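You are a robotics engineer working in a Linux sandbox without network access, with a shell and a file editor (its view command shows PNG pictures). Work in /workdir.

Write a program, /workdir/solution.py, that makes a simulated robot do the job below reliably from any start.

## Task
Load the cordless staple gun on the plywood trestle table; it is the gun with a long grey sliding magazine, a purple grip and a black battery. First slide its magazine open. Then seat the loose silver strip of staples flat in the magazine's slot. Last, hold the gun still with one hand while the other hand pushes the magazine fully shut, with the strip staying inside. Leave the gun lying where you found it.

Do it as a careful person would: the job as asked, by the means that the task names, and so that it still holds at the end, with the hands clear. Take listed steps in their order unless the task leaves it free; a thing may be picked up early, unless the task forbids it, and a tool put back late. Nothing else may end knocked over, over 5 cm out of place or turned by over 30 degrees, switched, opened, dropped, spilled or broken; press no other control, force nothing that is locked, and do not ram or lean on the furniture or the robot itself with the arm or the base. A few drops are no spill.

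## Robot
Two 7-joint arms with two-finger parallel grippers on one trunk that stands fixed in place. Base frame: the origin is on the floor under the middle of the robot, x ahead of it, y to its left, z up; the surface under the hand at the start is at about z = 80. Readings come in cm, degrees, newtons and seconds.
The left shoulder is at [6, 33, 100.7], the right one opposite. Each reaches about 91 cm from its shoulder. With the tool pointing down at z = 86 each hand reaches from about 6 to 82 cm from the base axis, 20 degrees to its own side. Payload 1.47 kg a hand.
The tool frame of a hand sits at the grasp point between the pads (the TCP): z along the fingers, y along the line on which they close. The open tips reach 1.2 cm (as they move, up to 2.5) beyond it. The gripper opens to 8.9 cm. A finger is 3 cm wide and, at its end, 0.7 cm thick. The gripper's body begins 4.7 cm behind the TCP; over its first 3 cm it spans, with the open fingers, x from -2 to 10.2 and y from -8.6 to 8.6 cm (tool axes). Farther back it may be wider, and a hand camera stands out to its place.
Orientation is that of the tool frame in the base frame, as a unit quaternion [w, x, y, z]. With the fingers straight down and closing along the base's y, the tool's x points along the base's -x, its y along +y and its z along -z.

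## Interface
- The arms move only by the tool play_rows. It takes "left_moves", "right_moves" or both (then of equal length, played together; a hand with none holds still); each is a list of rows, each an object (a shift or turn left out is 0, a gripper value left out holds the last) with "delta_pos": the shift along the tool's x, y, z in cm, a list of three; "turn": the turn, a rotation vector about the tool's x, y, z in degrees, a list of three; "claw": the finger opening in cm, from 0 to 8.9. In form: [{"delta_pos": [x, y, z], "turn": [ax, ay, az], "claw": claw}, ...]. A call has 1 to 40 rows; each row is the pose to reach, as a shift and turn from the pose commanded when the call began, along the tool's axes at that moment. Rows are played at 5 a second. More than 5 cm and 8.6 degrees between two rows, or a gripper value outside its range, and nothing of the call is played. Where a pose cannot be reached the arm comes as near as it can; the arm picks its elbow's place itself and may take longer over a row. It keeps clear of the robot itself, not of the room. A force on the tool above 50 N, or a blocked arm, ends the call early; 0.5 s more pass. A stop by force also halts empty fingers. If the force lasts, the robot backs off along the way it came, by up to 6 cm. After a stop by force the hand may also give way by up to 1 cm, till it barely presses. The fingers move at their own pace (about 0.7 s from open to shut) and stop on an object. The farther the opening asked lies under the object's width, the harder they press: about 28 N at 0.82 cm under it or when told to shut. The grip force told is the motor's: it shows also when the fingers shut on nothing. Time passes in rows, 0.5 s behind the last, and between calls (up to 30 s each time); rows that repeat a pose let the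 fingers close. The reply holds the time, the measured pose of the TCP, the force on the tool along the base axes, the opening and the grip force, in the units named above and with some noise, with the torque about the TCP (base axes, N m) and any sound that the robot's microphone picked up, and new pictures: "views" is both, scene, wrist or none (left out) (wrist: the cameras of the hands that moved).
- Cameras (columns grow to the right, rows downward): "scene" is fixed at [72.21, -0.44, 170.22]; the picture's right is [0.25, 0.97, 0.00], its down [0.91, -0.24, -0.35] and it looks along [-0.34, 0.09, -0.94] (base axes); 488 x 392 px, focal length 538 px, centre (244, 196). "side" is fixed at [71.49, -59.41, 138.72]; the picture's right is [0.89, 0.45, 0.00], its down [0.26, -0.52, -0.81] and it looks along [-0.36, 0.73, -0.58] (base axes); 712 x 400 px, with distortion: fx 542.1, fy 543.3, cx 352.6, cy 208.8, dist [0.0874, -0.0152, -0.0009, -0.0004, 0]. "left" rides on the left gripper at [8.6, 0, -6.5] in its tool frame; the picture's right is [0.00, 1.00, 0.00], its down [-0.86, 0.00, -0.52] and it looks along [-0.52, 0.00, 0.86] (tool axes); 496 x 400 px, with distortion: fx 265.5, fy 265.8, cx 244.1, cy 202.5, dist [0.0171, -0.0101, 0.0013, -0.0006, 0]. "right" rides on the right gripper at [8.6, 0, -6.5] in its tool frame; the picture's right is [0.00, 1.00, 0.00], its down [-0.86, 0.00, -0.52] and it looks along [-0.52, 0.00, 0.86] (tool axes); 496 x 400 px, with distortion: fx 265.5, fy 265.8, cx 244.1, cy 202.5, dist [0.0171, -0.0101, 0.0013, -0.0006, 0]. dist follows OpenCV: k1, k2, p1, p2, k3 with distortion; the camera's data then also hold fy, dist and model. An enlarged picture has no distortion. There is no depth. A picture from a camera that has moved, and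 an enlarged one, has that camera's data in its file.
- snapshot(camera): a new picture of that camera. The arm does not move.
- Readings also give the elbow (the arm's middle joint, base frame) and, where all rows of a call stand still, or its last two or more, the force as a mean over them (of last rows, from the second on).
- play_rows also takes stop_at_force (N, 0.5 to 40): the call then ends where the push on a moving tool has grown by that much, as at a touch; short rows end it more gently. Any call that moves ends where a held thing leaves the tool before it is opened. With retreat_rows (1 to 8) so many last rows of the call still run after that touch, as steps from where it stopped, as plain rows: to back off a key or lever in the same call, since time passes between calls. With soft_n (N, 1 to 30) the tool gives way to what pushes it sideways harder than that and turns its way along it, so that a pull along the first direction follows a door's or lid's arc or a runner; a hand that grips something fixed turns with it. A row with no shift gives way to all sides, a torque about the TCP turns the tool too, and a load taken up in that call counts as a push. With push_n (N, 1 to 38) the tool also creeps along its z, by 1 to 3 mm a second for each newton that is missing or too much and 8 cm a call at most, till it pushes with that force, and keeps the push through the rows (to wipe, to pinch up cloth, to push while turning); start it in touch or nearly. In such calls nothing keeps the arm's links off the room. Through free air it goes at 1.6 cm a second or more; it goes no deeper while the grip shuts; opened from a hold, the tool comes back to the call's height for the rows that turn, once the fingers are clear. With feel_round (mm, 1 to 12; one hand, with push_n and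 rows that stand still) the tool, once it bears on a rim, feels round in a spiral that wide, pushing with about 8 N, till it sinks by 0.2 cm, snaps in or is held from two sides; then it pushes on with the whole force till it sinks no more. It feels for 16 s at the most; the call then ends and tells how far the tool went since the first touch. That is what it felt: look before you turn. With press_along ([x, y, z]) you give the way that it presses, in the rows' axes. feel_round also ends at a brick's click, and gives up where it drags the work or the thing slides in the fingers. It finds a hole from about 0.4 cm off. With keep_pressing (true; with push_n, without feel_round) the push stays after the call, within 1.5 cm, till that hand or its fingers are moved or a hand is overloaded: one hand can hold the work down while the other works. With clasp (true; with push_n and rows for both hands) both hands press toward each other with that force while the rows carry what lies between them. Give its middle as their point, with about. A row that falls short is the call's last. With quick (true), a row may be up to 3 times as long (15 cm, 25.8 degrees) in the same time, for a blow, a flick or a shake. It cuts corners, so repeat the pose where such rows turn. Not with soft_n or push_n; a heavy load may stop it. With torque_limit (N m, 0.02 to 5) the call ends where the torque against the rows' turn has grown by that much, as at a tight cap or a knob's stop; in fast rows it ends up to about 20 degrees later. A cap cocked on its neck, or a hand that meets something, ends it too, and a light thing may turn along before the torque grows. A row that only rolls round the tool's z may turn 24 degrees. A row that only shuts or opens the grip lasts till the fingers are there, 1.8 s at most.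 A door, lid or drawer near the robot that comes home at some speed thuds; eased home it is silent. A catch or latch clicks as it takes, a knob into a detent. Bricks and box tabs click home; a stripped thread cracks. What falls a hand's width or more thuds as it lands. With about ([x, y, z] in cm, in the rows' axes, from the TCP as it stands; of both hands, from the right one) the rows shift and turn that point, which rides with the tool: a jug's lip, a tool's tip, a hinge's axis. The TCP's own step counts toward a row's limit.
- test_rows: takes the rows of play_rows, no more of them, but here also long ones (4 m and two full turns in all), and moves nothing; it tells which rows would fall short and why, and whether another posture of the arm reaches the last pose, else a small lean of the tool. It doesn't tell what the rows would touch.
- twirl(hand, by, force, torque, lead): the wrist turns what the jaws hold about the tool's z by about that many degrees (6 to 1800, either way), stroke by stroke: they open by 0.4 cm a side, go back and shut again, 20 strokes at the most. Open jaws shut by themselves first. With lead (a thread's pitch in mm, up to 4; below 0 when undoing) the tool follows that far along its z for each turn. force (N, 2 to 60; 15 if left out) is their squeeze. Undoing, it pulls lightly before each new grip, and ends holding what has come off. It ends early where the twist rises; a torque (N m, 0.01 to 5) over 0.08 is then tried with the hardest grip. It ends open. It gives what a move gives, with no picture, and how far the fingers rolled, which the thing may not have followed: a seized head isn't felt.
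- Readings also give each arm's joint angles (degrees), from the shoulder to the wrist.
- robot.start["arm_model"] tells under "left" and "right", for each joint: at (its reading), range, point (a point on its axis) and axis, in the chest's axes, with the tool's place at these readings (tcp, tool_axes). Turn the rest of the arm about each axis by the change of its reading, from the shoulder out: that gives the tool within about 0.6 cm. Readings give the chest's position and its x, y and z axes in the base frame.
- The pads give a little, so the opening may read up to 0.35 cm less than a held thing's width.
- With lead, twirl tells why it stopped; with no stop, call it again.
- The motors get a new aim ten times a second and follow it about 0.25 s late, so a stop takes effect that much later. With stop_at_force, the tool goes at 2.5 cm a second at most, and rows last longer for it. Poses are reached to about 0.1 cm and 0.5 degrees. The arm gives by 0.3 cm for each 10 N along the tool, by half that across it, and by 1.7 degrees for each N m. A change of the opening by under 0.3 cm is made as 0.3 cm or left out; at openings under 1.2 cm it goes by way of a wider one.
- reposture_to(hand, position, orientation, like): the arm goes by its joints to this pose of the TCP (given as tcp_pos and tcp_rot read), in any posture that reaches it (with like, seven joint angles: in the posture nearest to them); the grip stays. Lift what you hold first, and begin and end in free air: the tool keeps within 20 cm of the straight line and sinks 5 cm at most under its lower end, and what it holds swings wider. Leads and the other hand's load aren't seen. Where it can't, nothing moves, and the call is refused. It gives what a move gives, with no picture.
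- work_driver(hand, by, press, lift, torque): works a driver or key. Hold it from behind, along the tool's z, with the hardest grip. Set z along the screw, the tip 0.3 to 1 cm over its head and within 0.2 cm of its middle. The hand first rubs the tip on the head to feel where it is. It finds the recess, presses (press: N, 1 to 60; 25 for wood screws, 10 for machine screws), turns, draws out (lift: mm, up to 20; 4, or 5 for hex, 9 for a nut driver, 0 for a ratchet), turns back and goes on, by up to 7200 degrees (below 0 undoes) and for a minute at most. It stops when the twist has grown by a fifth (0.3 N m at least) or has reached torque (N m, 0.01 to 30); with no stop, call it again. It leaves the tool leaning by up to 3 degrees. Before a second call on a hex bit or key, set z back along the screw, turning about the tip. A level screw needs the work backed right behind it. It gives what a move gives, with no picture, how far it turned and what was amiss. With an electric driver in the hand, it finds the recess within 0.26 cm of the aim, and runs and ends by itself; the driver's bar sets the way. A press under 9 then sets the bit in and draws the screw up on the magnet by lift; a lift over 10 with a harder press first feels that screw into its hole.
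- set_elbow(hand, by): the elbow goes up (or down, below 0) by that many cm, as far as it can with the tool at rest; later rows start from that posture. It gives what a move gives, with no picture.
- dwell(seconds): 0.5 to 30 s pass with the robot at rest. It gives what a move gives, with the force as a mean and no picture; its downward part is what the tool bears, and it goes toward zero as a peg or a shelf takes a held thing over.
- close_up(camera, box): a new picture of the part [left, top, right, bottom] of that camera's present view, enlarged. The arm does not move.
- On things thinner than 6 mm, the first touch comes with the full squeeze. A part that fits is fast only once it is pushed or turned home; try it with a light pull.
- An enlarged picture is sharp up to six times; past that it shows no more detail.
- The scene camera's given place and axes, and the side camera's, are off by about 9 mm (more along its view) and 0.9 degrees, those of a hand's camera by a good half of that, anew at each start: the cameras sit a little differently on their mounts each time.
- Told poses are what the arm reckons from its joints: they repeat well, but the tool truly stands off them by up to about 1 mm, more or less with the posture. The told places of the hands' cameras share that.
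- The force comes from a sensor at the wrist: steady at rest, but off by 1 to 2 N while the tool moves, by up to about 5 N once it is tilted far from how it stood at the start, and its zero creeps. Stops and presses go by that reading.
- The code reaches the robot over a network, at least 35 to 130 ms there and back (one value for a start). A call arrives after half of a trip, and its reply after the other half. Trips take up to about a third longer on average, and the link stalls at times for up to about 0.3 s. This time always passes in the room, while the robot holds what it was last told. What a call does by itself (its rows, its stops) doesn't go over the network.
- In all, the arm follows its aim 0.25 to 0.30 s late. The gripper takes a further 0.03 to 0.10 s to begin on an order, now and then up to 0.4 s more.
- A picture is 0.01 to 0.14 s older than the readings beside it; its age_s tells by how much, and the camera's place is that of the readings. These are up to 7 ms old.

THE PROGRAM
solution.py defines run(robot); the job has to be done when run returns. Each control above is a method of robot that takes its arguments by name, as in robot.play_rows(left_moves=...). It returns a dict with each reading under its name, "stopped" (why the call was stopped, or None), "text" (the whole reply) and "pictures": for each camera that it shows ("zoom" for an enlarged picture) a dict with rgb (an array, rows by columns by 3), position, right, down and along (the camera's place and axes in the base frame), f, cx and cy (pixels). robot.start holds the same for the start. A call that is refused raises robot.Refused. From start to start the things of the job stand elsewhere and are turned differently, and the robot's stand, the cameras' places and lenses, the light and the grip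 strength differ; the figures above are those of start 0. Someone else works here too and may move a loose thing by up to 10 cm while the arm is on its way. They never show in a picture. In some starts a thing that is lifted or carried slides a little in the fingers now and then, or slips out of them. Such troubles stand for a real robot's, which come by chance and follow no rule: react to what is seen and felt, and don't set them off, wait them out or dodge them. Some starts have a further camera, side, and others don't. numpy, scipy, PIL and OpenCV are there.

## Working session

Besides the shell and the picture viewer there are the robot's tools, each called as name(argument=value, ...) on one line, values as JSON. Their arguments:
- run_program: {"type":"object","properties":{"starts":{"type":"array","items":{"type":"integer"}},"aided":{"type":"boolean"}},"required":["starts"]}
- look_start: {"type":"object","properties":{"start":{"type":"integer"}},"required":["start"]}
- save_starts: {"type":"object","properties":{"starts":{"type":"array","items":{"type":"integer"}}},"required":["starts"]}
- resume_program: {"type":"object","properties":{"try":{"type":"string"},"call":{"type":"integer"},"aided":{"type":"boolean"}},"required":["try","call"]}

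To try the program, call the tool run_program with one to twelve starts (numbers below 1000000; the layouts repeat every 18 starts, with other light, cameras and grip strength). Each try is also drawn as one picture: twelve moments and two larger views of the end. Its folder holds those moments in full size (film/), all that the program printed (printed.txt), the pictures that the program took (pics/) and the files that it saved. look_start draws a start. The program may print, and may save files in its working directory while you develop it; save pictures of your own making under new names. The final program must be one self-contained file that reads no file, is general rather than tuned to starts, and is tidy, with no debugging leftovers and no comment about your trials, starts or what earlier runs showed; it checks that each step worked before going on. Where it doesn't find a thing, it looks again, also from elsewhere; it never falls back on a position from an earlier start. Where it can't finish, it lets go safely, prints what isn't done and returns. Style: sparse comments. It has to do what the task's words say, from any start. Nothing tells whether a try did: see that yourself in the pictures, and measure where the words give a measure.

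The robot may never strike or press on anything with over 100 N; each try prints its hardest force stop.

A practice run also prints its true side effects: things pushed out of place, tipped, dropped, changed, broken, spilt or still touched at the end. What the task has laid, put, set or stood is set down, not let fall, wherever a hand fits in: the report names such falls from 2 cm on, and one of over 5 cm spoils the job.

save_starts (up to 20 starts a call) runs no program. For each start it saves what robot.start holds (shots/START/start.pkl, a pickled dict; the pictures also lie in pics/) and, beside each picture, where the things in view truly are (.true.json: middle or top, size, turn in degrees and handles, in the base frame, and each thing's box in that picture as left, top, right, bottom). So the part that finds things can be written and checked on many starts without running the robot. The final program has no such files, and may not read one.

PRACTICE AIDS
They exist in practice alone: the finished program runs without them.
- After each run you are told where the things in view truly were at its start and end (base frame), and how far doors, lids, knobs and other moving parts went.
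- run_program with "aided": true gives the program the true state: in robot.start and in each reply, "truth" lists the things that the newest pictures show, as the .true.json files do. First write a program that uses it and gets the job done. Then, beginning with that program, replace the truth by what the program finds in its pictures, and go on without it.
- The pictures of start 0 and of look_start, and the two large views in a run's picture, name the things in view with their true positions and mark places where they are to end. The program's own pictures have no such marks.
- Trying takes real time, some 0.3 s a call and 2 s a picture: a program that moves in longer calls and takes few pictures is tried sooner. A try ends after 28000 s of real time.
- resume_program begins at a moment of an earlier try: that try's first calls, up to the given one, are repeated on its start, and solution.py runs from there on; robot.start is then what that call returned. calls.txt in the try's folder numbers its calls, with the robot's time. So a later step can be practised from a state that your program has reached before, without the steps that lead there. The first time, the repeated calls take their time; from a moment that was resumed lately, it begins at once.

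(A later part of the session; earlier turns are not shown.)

```bash
cd /workdir && cat build.sh && cat src/a_geom.py && cat src/b_gun.py
```

```text
#!/bin/bash
cd /workdir; cat src/[a-z]_*.py > final.py
if [ "$1" = final ]; then cp final.py solution.py; else cat final.py dev.py $1 > solution.py; fi
python -c "import ast;ast.parse(open('solution.py').read())"; wc -l final.py
"""Load the staple gun: open its magazine, seat the strip, hold the gun and shut it.

Lengths are in cm and angles in degrees. The gun's frame lies on the table under the middle
of the shut slot; the magazine opens along its y, and the grip is on its -x side.
"""
from collections import namedtuple

import cv2
import numpy as np
from scipy.optimize import least_squares
from scipy.spatial.transform import Rotation

UP = np.array([0.0, 0.0, 1.0])
DOWN = np.diag([-1.0, 1.0, -1.0])
TABLE_GUESS = 80.0
HAND_CAMERA, FREE_SIGHT = np.array([8.6, 0.0, -6.5]), np.array([-0.29, 0.0, 0.957])


def rot(axis, angle):
    return Rotation.from_euler(axis, angle, degrees=True).as_matrix()


def heading(yaw):
    return np.array([np.cos(np.radians(yaw)), np.sin(np.radians(yaw)), 0.0])


def wrap(angle, period=360.0):
    return (angle + period / 2) % period - period / 2


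def unit(v):
    return v / np.maximum(np.linalg.norm(v, axis=-1, keepdims=True), 1e-9)


def grid(*axes):
    return np.stack(np.meshgrid(*axes, indexing="ij"), -1).reshape(-1, len(axes))


class Pose(namedtuple("Pose", "p R")):
    def out(self, local):
        return self.p + np.asarray(local, float) @ np.swapaxes(self.R, -1, -2)

    def into(self, world):
        return (np.asarray(world, float) - self.p) @ self.R

    def shifted(self, by):
        return Pose(self.p + by, self.R)


class Box:
    """A box with rounded edges, given in the frame of the thing that it is part of."""

    def __init__(self, x, y, z, radius=0.0, colour=None):
        self.low, self.high = np.array([x, y, z], float).T
        self.radius, self.colour = radius, colour

    @property
    def middle(self):
        return (self.low + self.high) / 2

    def shifted(self, by):
        return Box(*np.array([self.low + by, self.high + by]).T, self.radius, self.colour)

    def distance(self, points):
        beyond = np.abs(points - self.middle) - (self.high - self.low) / 2 + self.radius
        return np.linalg.norm(np.maximum(beyond, 0), axis=-1) + np.minimum(beyond.max(-1), 0) - self.radius

    def hides(self, points, eye, margin=0.0):
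        way = eye - points
        way = np.where(np.abs(way) < 1e-9, 1e-9, way)
        a, b = (self.low - margin - points) / way, (self.high + margin - points) / way
        return np.maximum(np.minimum(a, b).max(-1), 0) < np.minimum(np.maximum(a, b).min(-1), 1)

    def outline(self, eye, spacing):
        """Points on the silhouette seen from eye, with outward normals and edge directions."""
        half, axes = (self.high - self.low) / 2 - self.radius, np.eye(3)
        found = [np.empty((0, 3, 3))]
        for k in range(3):
            i, j = (k + 1) % 3, (k + 2) % 3
            count = max(2, int(2 * half[k] / spacing))
            along = ((np.arange(count) + 0.5) / count * 2 - 1) * half[k]
            for si, sj in grid([-1, 1], [-1, 1]):
                edge = self.middle + si * half[i] * axes[i] + sj * half[j] * axes[j]
                a, b = si * (eye - edge)[i], sj * (eye - edge)[j]
                spread = np.arccos(min(1.0, self.radius / max(np.hypot(a, b), 1e-6)))
                for angle in np.arctan2(b, a) + np.array([-spread, spread]):
                    if np.cos(angle) >= 0 and np.sin(angle) >= 0:
                        normal = si * np.cos(angle) * axes[i] + sj * np.sin(angle) * axes[j]
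                        points = edge + self.radius * normal + along[:, None] * axes[k]
                        found.append(np.stack(np.broadcast_arrays(points, normal, axes[k]), 1))
        return np.concatenate(found).transpose(1, 0, 2)


def tip_reach(gap):
    """How far the fingertips stand beyond the TCP."""
    return float(np.interp(gap, [2.5, 4.0, 6.0, 8.9], [2.5, 2.4, 2.1, 1.2]))


def finger_boxes(gap):
    tip, boxes = tip_reach(gap), []
    for side in (-1, 1):
        for width, thick, start, end in ((1.5, 0.7, 0, 1.9), (1.5, 1.3, 1.7, 4.3), (1.7, 1.9, 4.1, 5.4), (2, 3.4, 5.2, 8)):
            span = sorted([side * gap / 2, side * (gap / 2 + thick)])
            boxes.append(Box((-width, width), span, (tip - end, tip - start)))
    return boxes


class View:
    """A picture with its camera. The mount is the error of the camera's stated place and axes."""

    def __init__(self, picture, mount=None, tool=None, gap=None):
        self.rgb = np.asarray(picture["rgb"], np.float32)
        self.stated = Pose(np.array(picture["position"], float),
                           np.array([picture[k] for k in ("right", "down", "along")], float).T)
        self.focal = np.array([picture["f"], picture.get("fy") or picture["f"]])
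        self.centre = np.array([picture["cx"], picture["cy"]])
        self.dist = np.zeros(5) if picture.get("dist") is None else np.array(picture["dist"], float)
        self.mount = np.zeros(6) if mount is None else mount
        self.tool, self.gap = tool, gap
        self.size = np.array(self.rgb.shape[1::-1])
        self.layers = colour_layers(self.rgb)

    def camera(self, mount=None):
        mount = self.mount if mount is None else mount
        turn = Rotation.from_rotvec(mount[3:], degrees=True).as_matrix()
        return Pose(self.stated.out(mount[:3]), self.stated.R @ turn)

    def project(self, points, mount=None):
        local = self.camera(mount).into(points)
        depth = np.maximum(local[..., 2], 0.1)
        x, y = np.clip(local[..., 0] / depth, -1.6, 1.6), np.clip(local[..., 1] / depth, -1.6, 1.6)
        k1, k2, p1, p2, k3 = self.dist
        r2 = x * x + y * y
        scale = 1 + r2 * (k1 + r2 * (k2 + r2 * k3))
        bent = np.stack([x * scale + 2 * p1 * x * y + p2 * (r2 + 2 * x * x),
                         y * scale + 2 * p2 * x * y + p1 * (r2 + 2 * y * y)], -1)
        return bent * self.focal + self.centre

    def on_plane(self, pixel, z):
        matrix = np.array([[self.focal[0], 0, self.centre[0]], [0, self.focal[1], self.centre[1]], [0, 0, 1]])
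        ideal = cv2.undistortPoints(np.array([[pixel]], float), matrix, self.dist).ravel()
        camera = self.camera()
        ray = camera.R @ np.append(ideal, 1)
        return camera.p + ray * (z - camera.p[2]) / min(ray[2], -0.05)

    def shows(self, points):
        """Which points lie in the picture and are not behind the fingers."""
        pixels = self.project(points)
        seen = np.all((pixels > 2) & (pixels < self.size - 3), -1)
        if self.tool is not None:
            local, eye = self.tool.into(points), self.tool.into(self.camera().p)
            for box in finger_boxes(self.gap):
                seen &= ~box.hides(local, eye, 0.15)
        return seen

    def sample(self, layer, pixels):
        image = self.layers[layer]
        flat = np.float32(pixels).reshape(-1, 2)
        padded = np.resize(flat, (len(flat) // 1024 + 1, 1024, 2)) if len(flat) else np.zeros((1, 1, 2), np.float32)
        values = cv2.remap(image, padded, None, cv2.INTER_LINEAR, borderMode=cv2.BORDER_REPLICATE)
        return values.reshape(-1, *image.shape[2:])[:len(flat)].reshape(pixels.shape[:-1] + image.shape[2:])


def colour_layers(rgb):
    """Colour measures that are near zero on the plywood, whatever the camera's cast."""
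    coarse = cv2.blur(rgb, (5, 5))[::4, ::4].reshape(-1, 3) + 1
    r, g, b = coarse.T
    woody = (g > 0.8 * np.percentile(g, 70)) & (b < 0.93 * r) & (b > 0.6 * r) & (g > 0.8 * r)
    wood = np.median(coarse[woody], 0) if woody.sum() > 50 else np.array([190.0, 175.0, 148.0])
    r, g, b = np.moveaxis(rgb / np.float32(wood), -1, 0)
    light = (r + g + b) / 3
    grey, purple = b - (r + g) / 2, (r + b) / 2 - g
    metal = (b - r) / (light + 0.15)
    return {"grey": grey, "yellow": -grey, "purple": purple, "metal": metal,
            "look": cv2.GaussianBlur(np.dstack([np.log(light + 0.1), 3 * metal]), (0, 0), 0.5),
            "is_yellow": np.float32((b < 0.62 * g) & (r < 1.36 * g) & (g > 0.3)),
            "is_purple": np.float32((r > 1.22 * g + 0.02) & (b > 1.5 * g + 0.04)),
            "is_grey": np.float32(b > 1.12 * r), "is_black": np.float32(light < 0.5),
            "is_wood": np.float32((light > 0.35) & (grey < 0.05 * light) & (grey > -0.22 * light))}


def find_edges(view, layer, world, normals, tangents, reach, least):
    """Along each normal, the place where the layer falls most steeply."""
    pixels = view.project(world)
    along = unit(view.project(world + 0.05 * tangents) - pixels)
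    across = along[:, ::-1] * [1, -1]
    across *= np.sign(np.sum(across * (view.project(world + 0.05 * normals) - pixels), -1))[:, None]
    steps = np.arange(-reach - 1.5, reach + 1.51, 0.5)
    line = pixels[:, None] + steps[:, None] * across[:, None]
    profile = np.mean([view.sample(layer, line + s * along[:, None]) for s in (-2, -1, 0, 1, 2)], 0)
    fall = profile[:, :-4] - profile[:, 4:]
    steps = steps[2:-2]
    peaks = (fall[:, 1:-1] >= fall[:, :-2]) & (fall[:, 1:-1] >= fall[:, 2:])
    merit = peaks * fall[:, 1:-1] * np.exp(-(steps[1:-1] / reach) ** 2)
    rows, best = np.arange(len(world)), merit.argmax(1) + 1
    before, top, after = (fall[rows, best + k] for k in (-1, 0, 1))
    offset = steps[best] + 0.25 * np.clip((after - before) / np.maximum(2 * top - before - after, 1e-6), -1, 1)
    return across, pixels + offset[:, None] * across, (top > least) & (merit.max(1) > 0)


GUN_PARTS = {
    "housing": Box((-15.37, -0.9), (-12.38, -6.7), (0.0, 5.3), 2.0, "grey"),
    "handle": Box((-13.7, -9.9), (-8.0, 5.5), (0.8, 4.4), 1.5),
    "collar": Box((-14.3, -9.32), (5.5, 8.02), (0.2, 5.15), 0.65, "purple"),
    "battery": Box((-14.3, -9.3), (8.05, 13.8), (0.1, 5.1), 0.6),
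    "catch": Box((-12.92, -10.7), (10.63, 13.26), (4.95, 5.7), 0.25, "yellow"),
    "trigger": Box((-9.45, -8.36), (-5.76, -3.25), (1.6, 3.0), 0.2, "yellow"),
    "strut": Box((-9.9, -1.4), (6.0, 8.0), (0.6, 2.4), 0.2),
    "rail": Box((-1.8, 1.8), (-7.5, 7.9), (0.5, 2.3), 0.2),
    "nose": Box((-1.9, 5.1), (-11.0, -8.5), (1.5, 3.7)),
    "tray": Box((-1.4, 1.4), (-5.4, 5.4), (2.4, 4.3)),
    "tab": Box((-1.6, 1.6), (5.7, 6.71), (2.42, 5.68), 0.3, "yellow"),
}
GUN_MARKS = (
    ("is_purple", grid([-13, -11.8, -10.6], [6.3, 7.2], [5.1])),
    ("is_yellow", grid([-12.4, -11.2], [11.3, 12.6], [5.7])),
    ("is_yellow", grid([-8.9], [-5.1, -4.5, -3.9], [2.8])),
    ("is_black", grid([-12.5, -11.1], [-5, -2, 1, 4], [4.2])),
    ("is_grey", grid([-13, -8, -3], [-11.3, -7.7], [4.6])),
)
TRAVEL, SLOT_FLOOR, SLOT_RIM = 11.0, 2.7, 4.3
SLIDE = np.array([0.0, 1.0, 0.0])


class Gun(namedtuple("Gun", "x y z yaw slide")):
    @property
    def pose(self):
        return Pose(np.array(self[:3]), rot("z", self.yaw))

    @property
    def parts(self):
        return {name: box.shifted(SLIDE * self.slide) if name in ("tray", "tab") else box
                for name, box in GUN_PARTS.items()}

    def clearance(self, points):
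        local = self.pose.into(points)
        return np.min([box.distance(local) for box in self.parts.values()], 0)

    def hides(self, points, eye, but=None, margin=0.0):
        points, eye = self.pose.into(points), self.pose.into(eye)
        return np.any([box.hides(points, eye, margin) for name, box in self.parts.items() if name != but], 0)


def share(view, layer, points):
    return np.mean(view.sample(layer, view.project(points)) * view.shows(points), -1)


def spot_gun(view, table):
    """The rough pose of the gun in one picture, tried around each purple patch, and its score."""
    _, _, stats, middles = cv2.connectedComponentsWithStats(np.uint8(view.layers["is_purple"]))
    best, trials = (0.0, None), grid(np.linspace(-2, 2, 9), np.linspace(-2, 2, 9), np.arange(-180, 180, 3.0))
    turns = rot("z", trials[:, 2:])
    for k in 1 + np.argsort(-stats[1:, cv2.CC_STAT_AREA])[:5]:
        if stats[k, cv2.CC_STAT_AREA] < 25:
            break
        collar = view.on_plane(middles[k], table + 4.5) * [1, 1, 0] + UP * table
        origins = collar + trials * [1, 1, 0] - turns @ (GUN_PARTS["collar"].middle * [1, 1, 0])
        scores = np.mean([share(view, layer, origins[:, None] + points @ turns.transpose(0, 2, 1))
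                          for layer, points in GUN_MARKS], 0)
        top = scores > scores.max() - 0.03
        yaw = trials[scores.argmax(), 2]
        if scores.max() > best[0]:
            best = scores.max(), Gun(*origins[top].mean(0), yaw + wrap(trials[top, 2] - yaw).mean(), 0.0)
    return best


def spot_tab(view, gun):
    """The gun with its magazine as far out as the yellow tab shows it, or None."""
    slides = np.arange(-1.5, TRAVEL + 1.6, 0.1)
    top = grid([-1, -0.5, 0, 0.5, 1], [5.9, 6.2, 6.5], [5.6])
    scores = share(view, "is_yellow", gun.pose.out(top + slides[:, None, None] * SLIDE))
    return gun._replace(slide=slides[scores > scores.max() - 0.05].mean()) if scores.max() > 0.5 else None


def gun_edges(view, gun, reach):
    """Outline points of the coloured parts and where the picture has them."""
    eye, found = view.camera().p, []
    for name, box in gun.parts.items():
        if box.colour:
            points, normals, tangents = box.outline(gun.pose.into(eye), 0.4)
            world = gun.pose.out(points)
            seen = view.shows(world) & ~gun.hides(world, eye, name, 0.05) & (points[:, 2] > 0.5)
            if seen.any():
                edges = find_edges(view, box.colour, world[seen], normals[seen] @ gun.pose.R.T,
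                                   tangents[seen] @ gun.pose.R.T, reach, 0.04 if box.colour == "grey" else 0.07)
                sliding = np.full(seen.sum(), name == "tab")
                found.append((points[seen] - np.outer(sliding, SLIDE * gun.slide), sliding, *edges))
    return [np.concatenate(column) for column in zip(*found)]


def fit_gun(views, gun, mount, calibrate=False):
    """Fit the gun's outline to the pictures; to calibrate frees its height and the camera's mount too.

    Returns the gun, the mount and the share of the outline that matches.
    """
    start = np.r_[gun, mount]
    leeway = np.array([1, 1, 2, 3, 1, 0.5, 0.5, 0.6, 0.6, 0.6, 0.6])
    free = np.arange(11) if calibrate else np.array([0, 1, 3, 4])

    def unpack(change):
        state = start.copy()
        state[free] += change * leeway[free]
        return Gun(*state[:5]), state[5:]

    def misses(change):
        trial, trial_mount = unpack(change)
        return np.concatenate([np.sum(across * (view.project(
            trial.pose.out(points + np.outer(sliding, SLIDE * trial.slide)), trial_mount) - pixels), -1)
            for view, (points, sliding, across, pixels, _) in seen])

    change = np.zeros(len(free))
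    for reach in (18, 12, 7, 4, 3):
        gun, mount = unpack(change)
        for view in views:
            view.mount = mount
        seen = [(view, edges) for view in views if (edges := gun_edges(view, gun, reach))]
        if not seen:
            return gun, mount, 0.0
        good = np.concatenate([edges[4] for _, edges in seen])
        change = least_squares(lambda c: np.r_[misses(c)[good], c], change, loss="cauchy",
                               f_scale=max(0.7, reach / 4), max_nfev=12).x
    return *unpack(change), np.sum(good & (np.abs(misses(change)) < 1.5)) / max(len(good), 40)
```

```bash
cd /workdir && cat src/c_strip.py && cat src/d_hand.py
```

```text
LENGTH, WIDTH, HEIGHT = 9.0, 1.1, 0.8
Sighting = namedtuple("Sighting", "pose score")


def top_outline(width, height):
    """Sixteen runs of four points round the strip's top face (seven a side, one an end), and their normals."""
    along, across = np.linspace(-4.3, 4.3, 28), np.linspace(-0.27, 0.27, 4)
    points = np.r_[grid([-width / 2, width / 2], along, [height / 2])[:, [1, 0, 2]],
                   grid([-LENGTH / 2, LENGTH / 2], across, [height / 2])]
    return points, np.repeat([[0, -1, 0], [0, 1, 0], [-1, 0, 0], [1, 0, 0]], [28, 28, 4, 4], 0)


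def fit_strip(view, pose, leeway, gun=None, section=(WIDTH, HEIGHT)):
    """Search near pose for where all four sides of the top face lie on edges of the picture.

    The leeway is along the strip's x, y and z, then in pitch and in yaw.
    """
    points, normals = top_outline(*section)
    eye, dice = view.camera().p, np.random.default_rng(0)
    trials, best = dice.uniform(-1, 1, (2500, 5)), np.zeros(5)

    def placed(rows):
        change = rows * leeway
        return Pose(pose.out(change[:, None, :3]), pose.R @ rot("yz", change[:, 3:]))

    for pixels in (2.2, 1.7, 1.3, 1.3, 1.3, 1.3):
        world = placed(best[None]).out(points)[0]
        seen = view.shows(world) if gun is None else view.shows(world) & ~gun.hides(world, eye)
        seen = seen.reshape(16, 4).all(1)
        step = normals * pixels * np.linalg.norm(world - eye, axis=1, keepdims=True) / view.focal[0]
        poses = placed(trials)
        inner, outer = (view.sample("look", view.project(poses.out(points + s * step))) for s in (-1, 1))
        light, metal = np.moveaxis((inner - outer).reshape(-1, 16, 4, 2).mean(2), -1, 0)
        strength = np.hypot(light, np.maximum(metal, 0))
        runs = seen * (0.85 * strength ** 2 / (strength ** 2 + 0.02) + 0.15 * np.minimum(strength / 0.6, 1))
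        sides = [runs[:, k:k + 7].sum(1) / max(seen[k:k + 7].sum(), 4) for k in (0, 7)] + [runs[:, 14], runs[:, 15]]
        scores = np.sort(sides, 0).T @ [0.35, 0.25, 0.2, 0.2]
        order = np.argsort(0.03 * np.sum((trials * np.sign(leeway)) ** 2, 1) - scores)
        best, score, elite = trials[order[0]], scores[order[0]], trials[order[:25]]
        spread = np.cov(elite.T) + 1e-4 * np.eye(5)
        trials = np.r_[elite, np.clip(dice.multivariate_normal(best, spread, 500), -1.3, 1.3)]
    found = placed(best[None])
    return Sighting(Pose(found.p[0, 0], found.R[0]), float(score))


def fit_lying_strip(view, pose, gun):
    """The strip on the table near this pose, flat or on its side; scored down unless grey, plain and on wood."""
    flat, on_side = (fit_strip(view, Pose(np.r_[pose.p[:2], gun.z + section[1] / 2], pose.R),
                               (0.7, 0.5, 0, 0, 4), gun, section) for section in ((WIDTH, HEIGHT), (HEIGHT, WIDTH)))
    pose, score = on_side if on_side.score > flat.score + 0.03 else flat
    top = view.project(pose.out(grid(np.linspace(-4, 4, 17), [-0.22, 0, 0.22], [0.45]))).reshape(17, 3, 2)
    tint = np.median(view.sample("metal", top))
    streaks = np.median(np.ptp(view.sample("look", top)[..., 0], axis=1))
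    around = pose.out(np.r_[grid(np.linspace(-5, 5, 11), [-1.7, 1.7], [-0.4]), grid([-6, 6], [-0.5, 0, 0.5], [-0.4])])
    around = around[view.shows(around) & ~gun.hides(around, view.camera().p, margin=0.2)]
    wood = share(view, "is_wood", around) if len(around) else 0.0
    DEBUG.append((pose.p, round(score,2), round(float(tint),2), round(float(streaks),2), round(float(wood),2)))
    return Sighting(pose, score * np.interp(tint, [-0.16, -0.04, 0.3, 0.45], [0, 1, 1, 0])
                    * np.interp(streaks, [0.08, 0.28], [1, 0.4]) * min(1.0, wood / 0.65))
DEBUG=[]

def strip_outlines(view, gun, middle, radius, count):
    """Poses where the table, seen from straight above, shows a rectangle of the strip's size."""
    cell = 0.15
    steps = np.arange(-radius, radius, cell)
    plane = np.r_[middle[:2], gun.z + 0.7] + grid(steps, steps, [0])[:, [1, 0, 2]]
    plane = plane.reshape(len(steps), len(steps), 3)
    image = view.sample("look", view.project(plane))
    sparse = plane[1::3, 1::3]
    valid = view.shows(sparse) & ~gun.hides(sparse, view.camera().p, margin=-0.2)
    valid = cv2.resize(np.float32(valid), image.shape[:2], interpolation=cv2.INTER_NEAREST)
    size, found = int(len(steps) * 1.42), []

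    def at(layer, u, v):
        return np.roll(layer, (-round(v / cell), -round(u / cell)), (0, 1))

    def edges(turned, blur, axis):
        smooth = cv2.blur(turned, blur)
        change = np.roll(smooth, 1, axis) - np.roll(smooth, -1, axis)
        energy = change[..., 0] ** 2 + change[..., 1] ** 2
        return energy / (energy + 0.03)

    for yaw in np.arange(0, 180, 4.0):
        matrix = cv2.getRotationMatrix2D((len(steps) / 2, len(steps) / 2), yaw, 1)
        matrix[:, 2] += (size - len(steps)) / 2
        turned, inside = (cv2.warpAffine(layer, matrix, (size, size)) for layer in (image, valid))
        lengthwise, crosswise = edges(turned, (7, 1), 0) * inside, edges(turned, (1, 5), 1) * inside
        sides, ends = cv2.dilate(lengthwise, np.ones((3, 1))), cv2.dilate(crosswise, np.ones((1, 5)))
        pairs = np.minimum(at(sides, 0, -0.55), at(sides, 0, 0.55))
        beyond = cv2.blur(pairs, (11, 1))
        score = (cv2.blur(pairs, (55, 1)) * (0.6 + 0.2 * at(ends, -4.5, 0) + 0.2 * at(ends, 4.5, 0))
                 - 0.2 * (at(beyond, -5.9, 0) + at(beyond, 5.9, 0))
                 - 0.3 * cv2.blur(np.maximum(lengthwise, crosswise), (45, 1)))
        back = cv2.invertAffineTransform(matrix)
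        for v, u in np.argwhere((score > 0.2) & (score == cv2.dilate(score, np.ones((9, 21))))):
            place = np.r_[middle[:2] - radius + cell * (back @ [u, v, 1]), gun.z + HEIGHT / 2]
            found.append((score[v, u], Pose(place, rot("z", yaw))))
    poses = []
    for _, pose in sorted(found, key=lambda item: -item[0]):
        if len(poses) < count and all(np.linalg.norm(pose.p - other.p) > 1.0 for other in poses):
            poses.append(pose)
    return poses


def spot_strips(view, gun, middle, radius):
    """What may be the strip within radius of middle, the likeliest first."""
    sightings = [fit_lying_strip(view, pose, gun) for pose in strip_outlines(view, gun, middle, radius, 8)]
    return sorted(sightings, key=lambda sighting: -sighting.score)


class Setback(Exception):
    """A step did not go as it should."""


def tool_axes(yaw, tilt=0.0):
    """Fingers down. The hand's camera looks along the heading yaw; a positive tilt lifts its side."""
    return rot("z", yaw) @ DOWN @ rot("y", tilt)


class Hand:
    def __init__(self, robot, name, readings):
        self.robot, self.name, self.readings = robot, name, readings
        self.side = 1 if name == "left" else -1
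        self.mount, self.yaw, self.tilt = np.zeros(6), 0.0, 0.0
        self.read_angles(0.0)

    @property
    def pose(self):
        turn = Rotation.from_quat(np.roll(self.readings[self.name + "_tcp_rot"], -1))
        return Pose(np.array(self.readings[self.name + "_tcp_pos"], float), turn.as_matrix())

    @property
    def gap(self):
        return self.readings[self.name + "_finger_gap"]

    @property
    def tip_height(self):
        return self.pose.out([0, 0, tip_reach(self.gap)])[2]

    def read_angles(self, near):
        axes = self.pose.R
        self.yaw = near + wrap(np.degrees(np.arctan2(-axes[0, 1], axes[1, 1])) - near)
        self.tilt = np.degrees(np.arcsin(axes[2, 0]))

    def handy(self, yaw, period=360.0, about=120.0):
        """The like yaw that suits this wrist's range best."""
        return self.side * about + wrap(yaw - self.side * about, period)

    def play(self, rows, **options):
        self.readings.update(self.robot.play_rows(**{self.name + "_moves": rows}, **options))
        return bool(self.readings["stopped"])

    def follow(self, path, claw=None, step=4.0, touch=None):
        """Go through waypoints (x, y, z, yaw, tilt). True on arrival, False when stopped or out of reach."""
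        corners = np.array([[*self.pose.p, self.yaw, self.tilt], *path], float)
        points = []
        for a, b in zip(corners, corners[1:]):
            count = int(max(np.linalg.norm((b - a)[:3]) / step, np.linalg.norm((b - a)[3:]) / 7)) + 1
            points += [a + (b - a) * (k + 1) / count for k in range(count)]
        points.append(points[-1])
        while points:
            here, rows = self.pose, []
            while points and len(rows) < 40 and abs(points[0][3] - self.yaw) < 130:
                point = points.pop(0)
                turn = Rotation.from_matrix(here.R.T @ tool_axes(*point[3:])).as_rotvec(degrees=True)
                rows.append({"delta_pos": here.into(point[:3]).tolist(), "turn": turn.tolist()})
                if claw is not None:
                    rows[-1]["claw"] = float(claw)
            stopped = self.play(rows, **({} if touch is None else {"stop_at_force": touch}))
            self.read_angles((self.yaw + point[3]) / 2)
            if stopped or np.linalg.norm(self.pose.p - point[:3]) > 0.9 or abs(self.yaw - point[3]) > 4:
                return False
        return True

    def move(self, point, yaw=None, tilt=0.0, **options):
        return self.follow([[*point, self.yaw if yaw is None else yaw, tilt]], **options)

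    def reach(self, point, yaw=None, tilt=0.0, **options):
        if not self.move(point, yaw, tilt, **options):
            raise Setback(f"the {self.name} hand did not get to {np.round(point, 1)}")

    def rise(self, height, claw=None):
        if self.pose.p[2] < height - 0.5:
            self.move(np.r_[self.pose.p[:2], height], tilt=self.tilt, claw=claw)

    def set_claw(self, opening):
        self.play([{"claw": float(opening)}] * 3)
        return self.gap

    def look(self):
        picture = self.robot.snapshot(camera=self.name)["pictures"][self.name]
        return View(picture, self.mount, self.pose, self.gap)

    def look_at(self, point, yaw, tilt, distance, claw=None):
        """A picture with the point in the part that the fingers leave free."""
        axes = tool_axes(yaw, tilt)
        self.move(point - axes @ (distance * FREE_SIGHT + HAND_CAMERA), yaw, tilt, claw=claw)
        return self.look()
```

```bash
cd /workdir && cat src/e_job.py
```

```text
HOLD_POINT, HOUSING_WIDTH = np.array([-4.2, -9.5, 3.4]), 5.6
TAB_POINT = np.array([0.0, 6.2, 7.3])
TRAVEL_HEIGHT, CARRY_HEIGHT, TIP = 12.0, 2.4, 2.5
ATTEMPTS, GRIP_OFFSET = 10, 2.6


def yaw_of(pose):
    return np.degrees(np.arctan2(pose.R[1, 0], pose.R[0, 0]))


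def surface_points(boxes, spacing=0.5):
    return np.concatenate([grid(*[np.linspace(a, b, int((b - a) / spacing) + 2) for a, b in zip(box.low, box.high)])
                           for box in boxes])


class Job:
    def __init__(self, robot):
        self.robot, self.readings = robot, dict(robot.start)
        self.hands = [Hand(robot, name, self.readings) for name in ("left", "right")]
        self.worker, self.holder = self.hands
        self.gun, self.table = None, TABLE_GUESS
        self.strip_was, self.not_strips, self.bad_grasps = None, [], []
        self.carrying = self.handled = False

    def gun_yaw(self, turn=0.0, period=180.0, about=180.0, hand=None):
        return (hand or self.worker).handy(self.gun.yaw + turn, period, about)

    def park(self, hand):
        hand.rise(self.table + TRAVEL_HEIGHT + 1)
        hand.move([35, 38 * hand.side, self.table + 25], 180 * hand.side)

    def fixed_views(self):
        for camera in self.robot.start["pictures"].keys() & {"scene", "side"}:
            yield View(self.robot.snapshot(camera=camera)["pictures"][camera])

    # The gun

    def gun_searches(self):
        if self.gun is None:
            yield [View(picture) for picture in self.robot.start["pictures"].values()]
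        for hand in self.hands:
            self.park(hand)
        yield list(self.fixed_views())
        for hand in self.hands[::-1]:
            for x, y in ((45, 8), (45, 35), (65, 20)):
                yield [hand.look_at(np.array([x, y * hand.side, self.table]), 180 * hand.side, 20, 42)]
            self.park(hand)

    def find_gun(self):
        """Find the gun, then fix its pose and the working hand's camera mount from four sides."""
        for views in self.gun_searches():
            score, gun = max((spot_gun(view, self.table) for view in views), key=lambda found: found[0])
            if score > 0.6 and self.measure_gun(gun):
                return
        raise Setback("the staple gun was not found")

    def measure_gun(self, gun):
        self.worker, self.holder = self.hands if abs(wrap(gun.yaw)) < 90 else self.hands[::-1]
        hand = self.worker
        self.park(self.holder)
        hand.rise(self.table + TRAVEL_HEIGHT)
        views = [hand.look_at(gun.pose.out([x, y, 3]), yaw * hand.side, tilt, 29, claw=8.9) for x, y, yaw, tilt in
                 ((-7, 10, 10, 0), (-7, -6, 10, 20), (-14, 1, 95, 20), (-5, -7, 180, 30), (-6, 12, 180, 0))]
        score, gun = spot_gun(views[-2], self.table)
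        gun = spot_tab(views[-1], gun) if score > 0.6 else None
        if gun is None:
            return False
        gun, mount, match = fit_gun(views, gun, hand.mount, calibrate=True)
        if match > 0.6:
            self.gun, self.table, hand.mount = gun, gun.z, mount
        return match > 0.6

    def refit_gun(self, view):
        rough = spot_tab(view, self.gun)
        if rough is not None:
            gun, _, match = fit_gun([view], rough, self.worker.mount)
            if match > 0.45:
                self.gun = gun
                return True
        return False

    def check_gun(self):
        """Look where the gun lies now and how far its magazine is out."""
        self.worker.rise(self.table + TRAVEL_HEIGHT)
        if self.gun is None or not self.refit_gun(
                self.worker.look_at(self.gun.pose.out([-6, 3, 3]), self.gun_yaw(), 10, 26, claw=8.9)):
            self.find_gun()

    def gun_still_there(self, view):
        """Whether the parts of the gun that are in the picture still cover the wood."""
        tops = self.gun.pose.out(np.concatenate(
            [grid(np.linspace(box.low[0] + 0.6, box.high[0] - 0.6, 3), np.linspace(box.low[1] + 0.5, box.high[1] - 0.5, 3),
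                  [box.high[2] - 0.2]) for name, box in self.gun.parts.items() if name not in ("nose", "tray")]))
        tops = tops[view.shows(tops)]
        return len(tops) < 8 or share(view, "is_wood", tops) < 0.35

    def hold_gun(self):
        """The holder takes the gun by its housing while the worker watches from over the tab."""
        holder, worker = self.holder, self.worker
        worker.reach(self.over_tab(5.0), self.gun_yaw(), claw=3.5)
        point, yaw = self.gun.pose.out(HOLD_POINT), self.gun_yaw(hand=holder)
        holder.reach(point + UP * 9, yaw, claw=8.2)
        holder.reach(point + UP * 4.5)
        if not self.gun_still_there(worker.look()):
            raise Setback("the gun is no longer where it was")
        holder.reach(point, step=0.5, touch=8)
        if abs(holder.set_claw(HOUSING_WIDTH - 1.6) - HOUSING_WIDTH) > 0.5:
            raise Setback("the hand did not get hold of the gun")
        if not self.refit_gun(worker.look()):
            raise Setback("the tab is not where it was")

    def over_tab(self, by=0.0, slide=None):
        return self.gun.pose.out(TAB_POINT + SLIDE * (self.gun.slide if slide is None else slide) + UP * by)

    def take_tab(self):
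        self.hold_gun()
        self.worker.reach(self.over_tab(1.5), self.gun_yaw())
        self.worker.reach(self.over_tab(), step=0.4, touch=5)
        self.worker.set_claw(1.5)

    def tab_slide(self):
        return self.gun.pose.into(self.worker.pose.p)[1] - TAB_POINT[1]

    def let_go(self):
        """Set down what is carried, open both hands and take them clear."""
        worker, holder, clear = self.worker, self.holder, self.table + TRAVEL_HEIGHT
        if self.carrying and worker.gap > 0.5:
            worker.move(np.r_[worker.pose.p[:2], self.table + TIP], step=0.3, touch=2.5)
        self.carrying = False
        if worker.pose.p[2] < clear - 2 and 0.5 < worker.gap < 2.4:
            worker.set_claw(2.6)
        worker.rise(clear)
        if holder.pose.p[2] < clear:
            holder.set_claw(8.2)
        if abs(holder.pose.p[1]) < 36 or holder.pose.p[2] < clear:
            self.park(holder)

    def open_magazine(self):
        self.take_tab()
        self.worker.move(self.over_tab(slide=TRAVEL - 0.7), step=0.5, touch=40)
        self.worker.move(self.over_tab(slide=TRAVEL + 1.0), step=0.2, touch=6)
        self.let_go()
        self.check_gun()
        if self.gun.slide < TRAVEL - 0.7:
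            raise Setback(f"the magazine came out only {self.gun.slide:.1f} cm")

    def shut_magazine(self):
        self.take_tab()
        if self.gun.slide > 1.5:
            self.worker.move(self.over_tab(slide=1.0), step=0.5, touch=25)
        for force in (15, 27, 40):
            self.worker.move(self.over_tab(slide=-1.6), step=0.15, touch=force)
            if "click" in self.readings["text"] or self.tab_slide() < -1.0:
                break
        self.let_go()
        self.check_gun()
        if self.gun.slide > 0.2:
            raise Setback(f"the magazine is still {self.gun.slide:.1f} cm open")

    # The strip

    def strip_searches(self):
        hand, gun = self.worker, self.gun
        spots = [(-3, 25, 0, 20), (-5, 22, 90, 20), (-12, 30, 0, 30), (8, 28, 0, 15), (-5, 0, 0, 25), (6, 8, 0, 0),
                 (-14, 12, 90, 20), (-5, 40, 0, 20), (-5, -20, 0, 20), (-5, 24, 45, 5), (-5, 10, -45, 25)]
        if self.strip_was is not None:
            x, y, _ = gun.pose.into(self.strip_was)
            spots = [(x, y, 0, 20), (x, y, 90, 20)] + spots
        for k, (x, y, turn, tilt) in enumerate(spots):
            point = gun.pose.out([x, y, 0])
            hand.rise(self.table + TRAVEL_HEIGHT)
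            view = hand.look_at(point, self.gun_yaw(turn, about=150), tilt, 28 if k < len(spots) - 11 else 37, claw=8.9)
            yield spot_strips(view, gun, point, 24)

    def find_strip(self):
        """Look for the strip, from one place after another, and end with the hand over its grasp."""
        for least in (0.68, 0.52):
            for sightings in self.strip_searches():
                for pose, score in sightings[:2]:
                    if score > least - 0.06 and all(np.linalg.norm(pose.p - p) > 2 for p in self.not_strips):
                        found = self.hover_over(pose, least - 0.08)
                        if found is not None:
                            return found
                        self.not_strips.append(pose.p)
            self.not_strips = []
        raise Setback("the strip was not found")

    def hover_over(self, strip, least):
        hand = self.worker
        for _ in range(4):
            yaw, offset, claw = self.choose_grasp(strip)
            hand.rise(self.table + TRAVEL_HEIGHT - 1)
            hand.move(self.grasp_point(strip, yaw, offset) + UP * 8.5, yaw, claw=claw)
            sightings = spot_strips(hand.look(), self.gun, strip.p, 15)
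            if not sightings or sightings[0].score < least:
                return None
            moved, strip = np.linalg.norm(sightings[0].pose.p - strip.p), sightings[0].pose
            if moved < 1.5:
                return strip, yaw + wrap(yaw_of(strip) - yaw, 180), offset, claw
        return None

    def grasp_point(self, strip, yaw, offset):
        return np.r_[strip.p[:2], self.table + TIP] + heading(yaw) * offset

    def choose_grasp(self, strip):
        """Yaw, offset from the strip's middle and opening: near one end, with the fingers clear of the gun."""
        hand, options = self.worker, []
        near = hand.handy(yaw_of(strip), 180, 90)
        for claw in (3.0, 2.0):
            fingers = surface_points(finger_boxes(claw))
            for yaw in (near, near + 180 * hand.side):
                for offset in (2.6, 3.4, 1.5, 0.0, -1.5, -2.6, -3.4):
                    point = self.grasp_point(strip, yaw, offset)
                    room = self.gun.clearance(Pose(point, tool_axes(yaw)).out(fingers)).min()
                    cost = (3 * abs(offset - GRIP_OFFSET) + (3 - claw) + abs(abs(yaw) - 90) / 90 + 10 * (abs(yaw) > 235)
                            + 40 * max(0.0, 0.5 - room)
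                            + 12 * sum(np.linalg.norm(point - bad) < 1.2 for bad in self.bad_grasps))
                    options.append((cost, yaw, offset, claw))
        return min(options)[1:]

    def confirm_strip(self, strip):
        found, score = fit_lying_strip(self.worker.look(), strip, self.gun)
        if score < 0.5:
            raise Setback("the strip is no longer where it was")
        return found

    def pick_strip(self):
        """Pinch the strip with the fingertips at the table. Returns its pose in the tool's frame."""
        hand = self.worker
        strip, yaw, offset, claw = self.find_strip()
        self.strip_was = strip.p
        hand.reach(self.grasp_point(strip, yaw, offset) + UP * 4.5, yaw)
        hand.reach(self.grasp_point(strip, yaw, offset) + UP * 2, step=0.5, touch=4)
        strip = self.confirm_strip(strip)
        yaw += wrap(yaw_of(strip) - yaw, 180)
        point = self.grasp_point(strip, yaw, offset)
        hand.move(point + UP * 1.2, yaw, step=0.5, touch=4)
        touched = not hand.move(point - UP * 0.5, step=0.2, touch=3)
        if hand.tip_height > self.table + 0.35:
            self.bad_grasps.append(point)
            raise Setback("the fingers met something beside the strip")
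        if touched:
            self.table = hand.tip_height
        hand.move(np.r_[hand.pose.p[:2], self.table + TIP + 0.05])
        strip = self.confirm_strip(strip)
        self.handled = True
        gap = hand.set_claw(0)
        if not 0.6 < gap < 1.35:
            raise Setback("the fingers missed the strip")
        if gap < (WIDTH + HEIGHT) / 2:
            self.roll_flat(strip)
            raise Setback("the strip lay on its side")
        self.carrying = True
        return Pose(np.array([hand.pose.into(strip.p)[0], 0, TIP + 0.05 - HEIGHT / 2]), DOWN)

    def roll_flat(self, strip):
        pass

    def carry(self, path, **options):
        arrived = self.worker.follow(path, claw=0, **options)
        self.strip_was = self.worker.pose.p
        if self.worker.gap < 0.6:
            raise Setback("the strip slipped out of the fingers")
        return arrived

    def measure_held(self, held):
        """Where the strip sits in the fingers now; it may have slid."""
        hand = self.worker
        view = hand.look()
        found, score = fit_strip(view, Pose(hand.pose.out(held.p), hand.pose.R @ held.R), (0.7, 0.15, 0.55, 7, 1.2))
        if score > 0.6:
            held = Pose(hand.pose.into(found.p) * [1, 0, 1], DOWN @ rot("y", np.degrees(np.arcsin(-found.R[2, 0]))))
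        return held, view

    def route(self, held, goal):
        """A low way for the held strip to the goal (x, y, yaw), round or else over the gun."""
        hand = self.worker
        load = np.r_[held.out(grid(np.linspace(-4.5, 4.5, 13), [-0.55, 0.55], [-0.4])),
                     surface_points(finger_boxes(WIDTH), 1.0)]
        base = self.table + load[:, 2].max() + CARRY_HEIGHT
        start, out = np.r_[hand.pose.p[:2], hand.yaw], np.r_[self.gun.pose.R[:2, 1], 0]
        routes = []
        for first, last in grid([0, 4, 8, 12], [0, 10]):
            corners = [start, start + out * first, goal + out * last, goal]
            states = np.concatenate([np.linspace(a, b, int(np.linalg.norm((b - a) * [1, 1, 0.15])) + 2)[1:]
                                     for a, b in zip(corners, corners[1:])])
            lifts, needed = np.arange(0, 4.6, 0.5), []
            for x, y, yaw in states:
                points = Pose(np.array([x, y, base]), tool_axes(yaw)).out(load) + lifts[:, None, None] * UP
                blocked = self.gun.clearance(points).min(1) < 0.7
                needed.append(lifts[blocked].max(initial=-0.5) + 0.5)
            needed = np.max([np.roll(np.pad(needed, 1, "edge"), k)[1:-1] for k in (-1, 0, 1)], 0)
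            path = np.c_[states[:, :2], base + needed, states[:, 2], np.zeros(len(states))]
            routes.append((np.sum(1 + 2 * needed), [[*start[:2], *path[0, 2:3], start[2], 0], *path]))
        return min(routes, key=lambda found: found[0])[1]

    def seat_strip(self, held):
        """Bring the strip beside the slot, then lower it in, free end first, till it touches."""
        hand, gun = self.worker, self.gun
        yaw, slot = self.gun_yaw(90, about=100), gun.pose.out([0, gun.slide, 0])
        beside = gun.pose.R[:, 0] * (4.0 if gun.pose.into(hand.pose.p)[0] > 0 else -4.0)
        self.carry(self.route(held, np.r_[(slot + beside - tool_axes(yaw) @ held.p)[:2], yaw]), step=2.0)
        held, view = self.measure_held(held)
        if not self.gun_still_there(view):
            raise Setback("the gun is no longer where it was")

        def waypoint(pitch, above):
            """The strip over the slot, its longer free end pitched down and this far above the slot's floor."""
            tilt = droop - pitch * free_end
            height = self.table - gun.z + SLOT_FLOOR + above + HEIGHT / 2 + LENGTH / 2 * np.sin(np.radians(pitch))
            return np.r_[slot + UP * height - tool_axes(yaw, tilt) @ held.p, yaw, tilt]

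        free_end, droop = np.copysign(1, held.p[0]), np.degrees(np.arcsin(-held.R[2, 0]))
        fall = SLOT_RIM + 0.45 - SLOT_FLOOR - (held.p[2] + HEIGHT / 2 - TIP)
        pitch = np.clip(np.degrees(np.arcsin(fall / (LENGTH / 2 + abs(held.p[0])))), 8, 22)
        level = waypoint(0, SLOT_RIM - SLOT_FLOOR + 0.6)
        if not self.carry([level + np.r_[beside, 0, 0], level, waypoint(pitch, 0.9)], step=1.0):
            raise Setback("the hand did not get over the slot")
        self.carry([waypoint(pitch, -0.6)], step=0.15, touch=2.5)
        hand.set_claw(2.2)
        self.carrying = False

    def strip_in_slot(self):
        """Whether a picture from over the slot shows the strip in it."""
        slot = self.gun.pose.out([0, self.gun.slide, SLOT_FLOOR + HEIGHT / 2])
        self.worker.rise(self.table + TRAVEL_HEIGHT - 1)
        view = self.worker.look_at(slot, self.gun_yaw(), 17, 17, claw=5)
        found = fit_strip(view, Pose(slot, self.gun.pose.R @ rot("z", 90)), (0.8, 0.65, 0, 0, 7))
        _log('in_slot', _fmt(found))
        return found.score > 0.68

    def feel_slot(self, along=0.0):
        """The height over the slot's floor at which the shut fingertips meet something."""
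        hand, floor = self.worker, self.gun.pose.out([0, self.gun.slide + along, 0])
        floor[2] = self.table + SLOT_FLOOR + TIP
        hand.reach(floor + UP * 5, self.gun_yaw(90, about=100), claw=0)
        hand.move(floor + UP * 2.2, step=0.5, touch=2.5)
        hand.move(floor + UP * 0.3, step=0.1, touch=2)
        height = hand.pose.p[2] - floor[2]
        hand.rise(self.table + TRAVEL_HEIGHT - 1)
        return height

    def strip_is_seated(self):
        return self.handled and self.strip_in_slot() and (self.gun.slide < 1 or self.feel_slot() < HEIGHT + 0.12)

    def advance(self):
        """Take the job as far as it goes from whatever state it is in."""
        self.check_gun()
        if not self.strip_is_seated():
            if self.gun.slide < TRAVEL - 0.7:
                self.open_magazine()
            self.seat_strip(self.pick_strip())
            self.check_gun()
            if not self.strip_is_seated():
                raise Setback("the strip does not lie flat in the slot")
        self.shut_magazine()
        if not self.strip_in_slot():
            raise Setback("the strip did not stay in the slot")


def run(robot):
    job, trouble = Job(robot), None
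    for _ in range(ATTEMPTS):
        try:
            job.advance()
            trouble = None
            break
        except (Setback, robot.Refused) as error:
            trouble = error
            print("Setback:", error)
            job.let_go()
    job.worker.rise(job.table + 22)
    print("The gun is loaded and shut." if trouble is None else f"The gun is not loaded and shut: {trouble}.")
```

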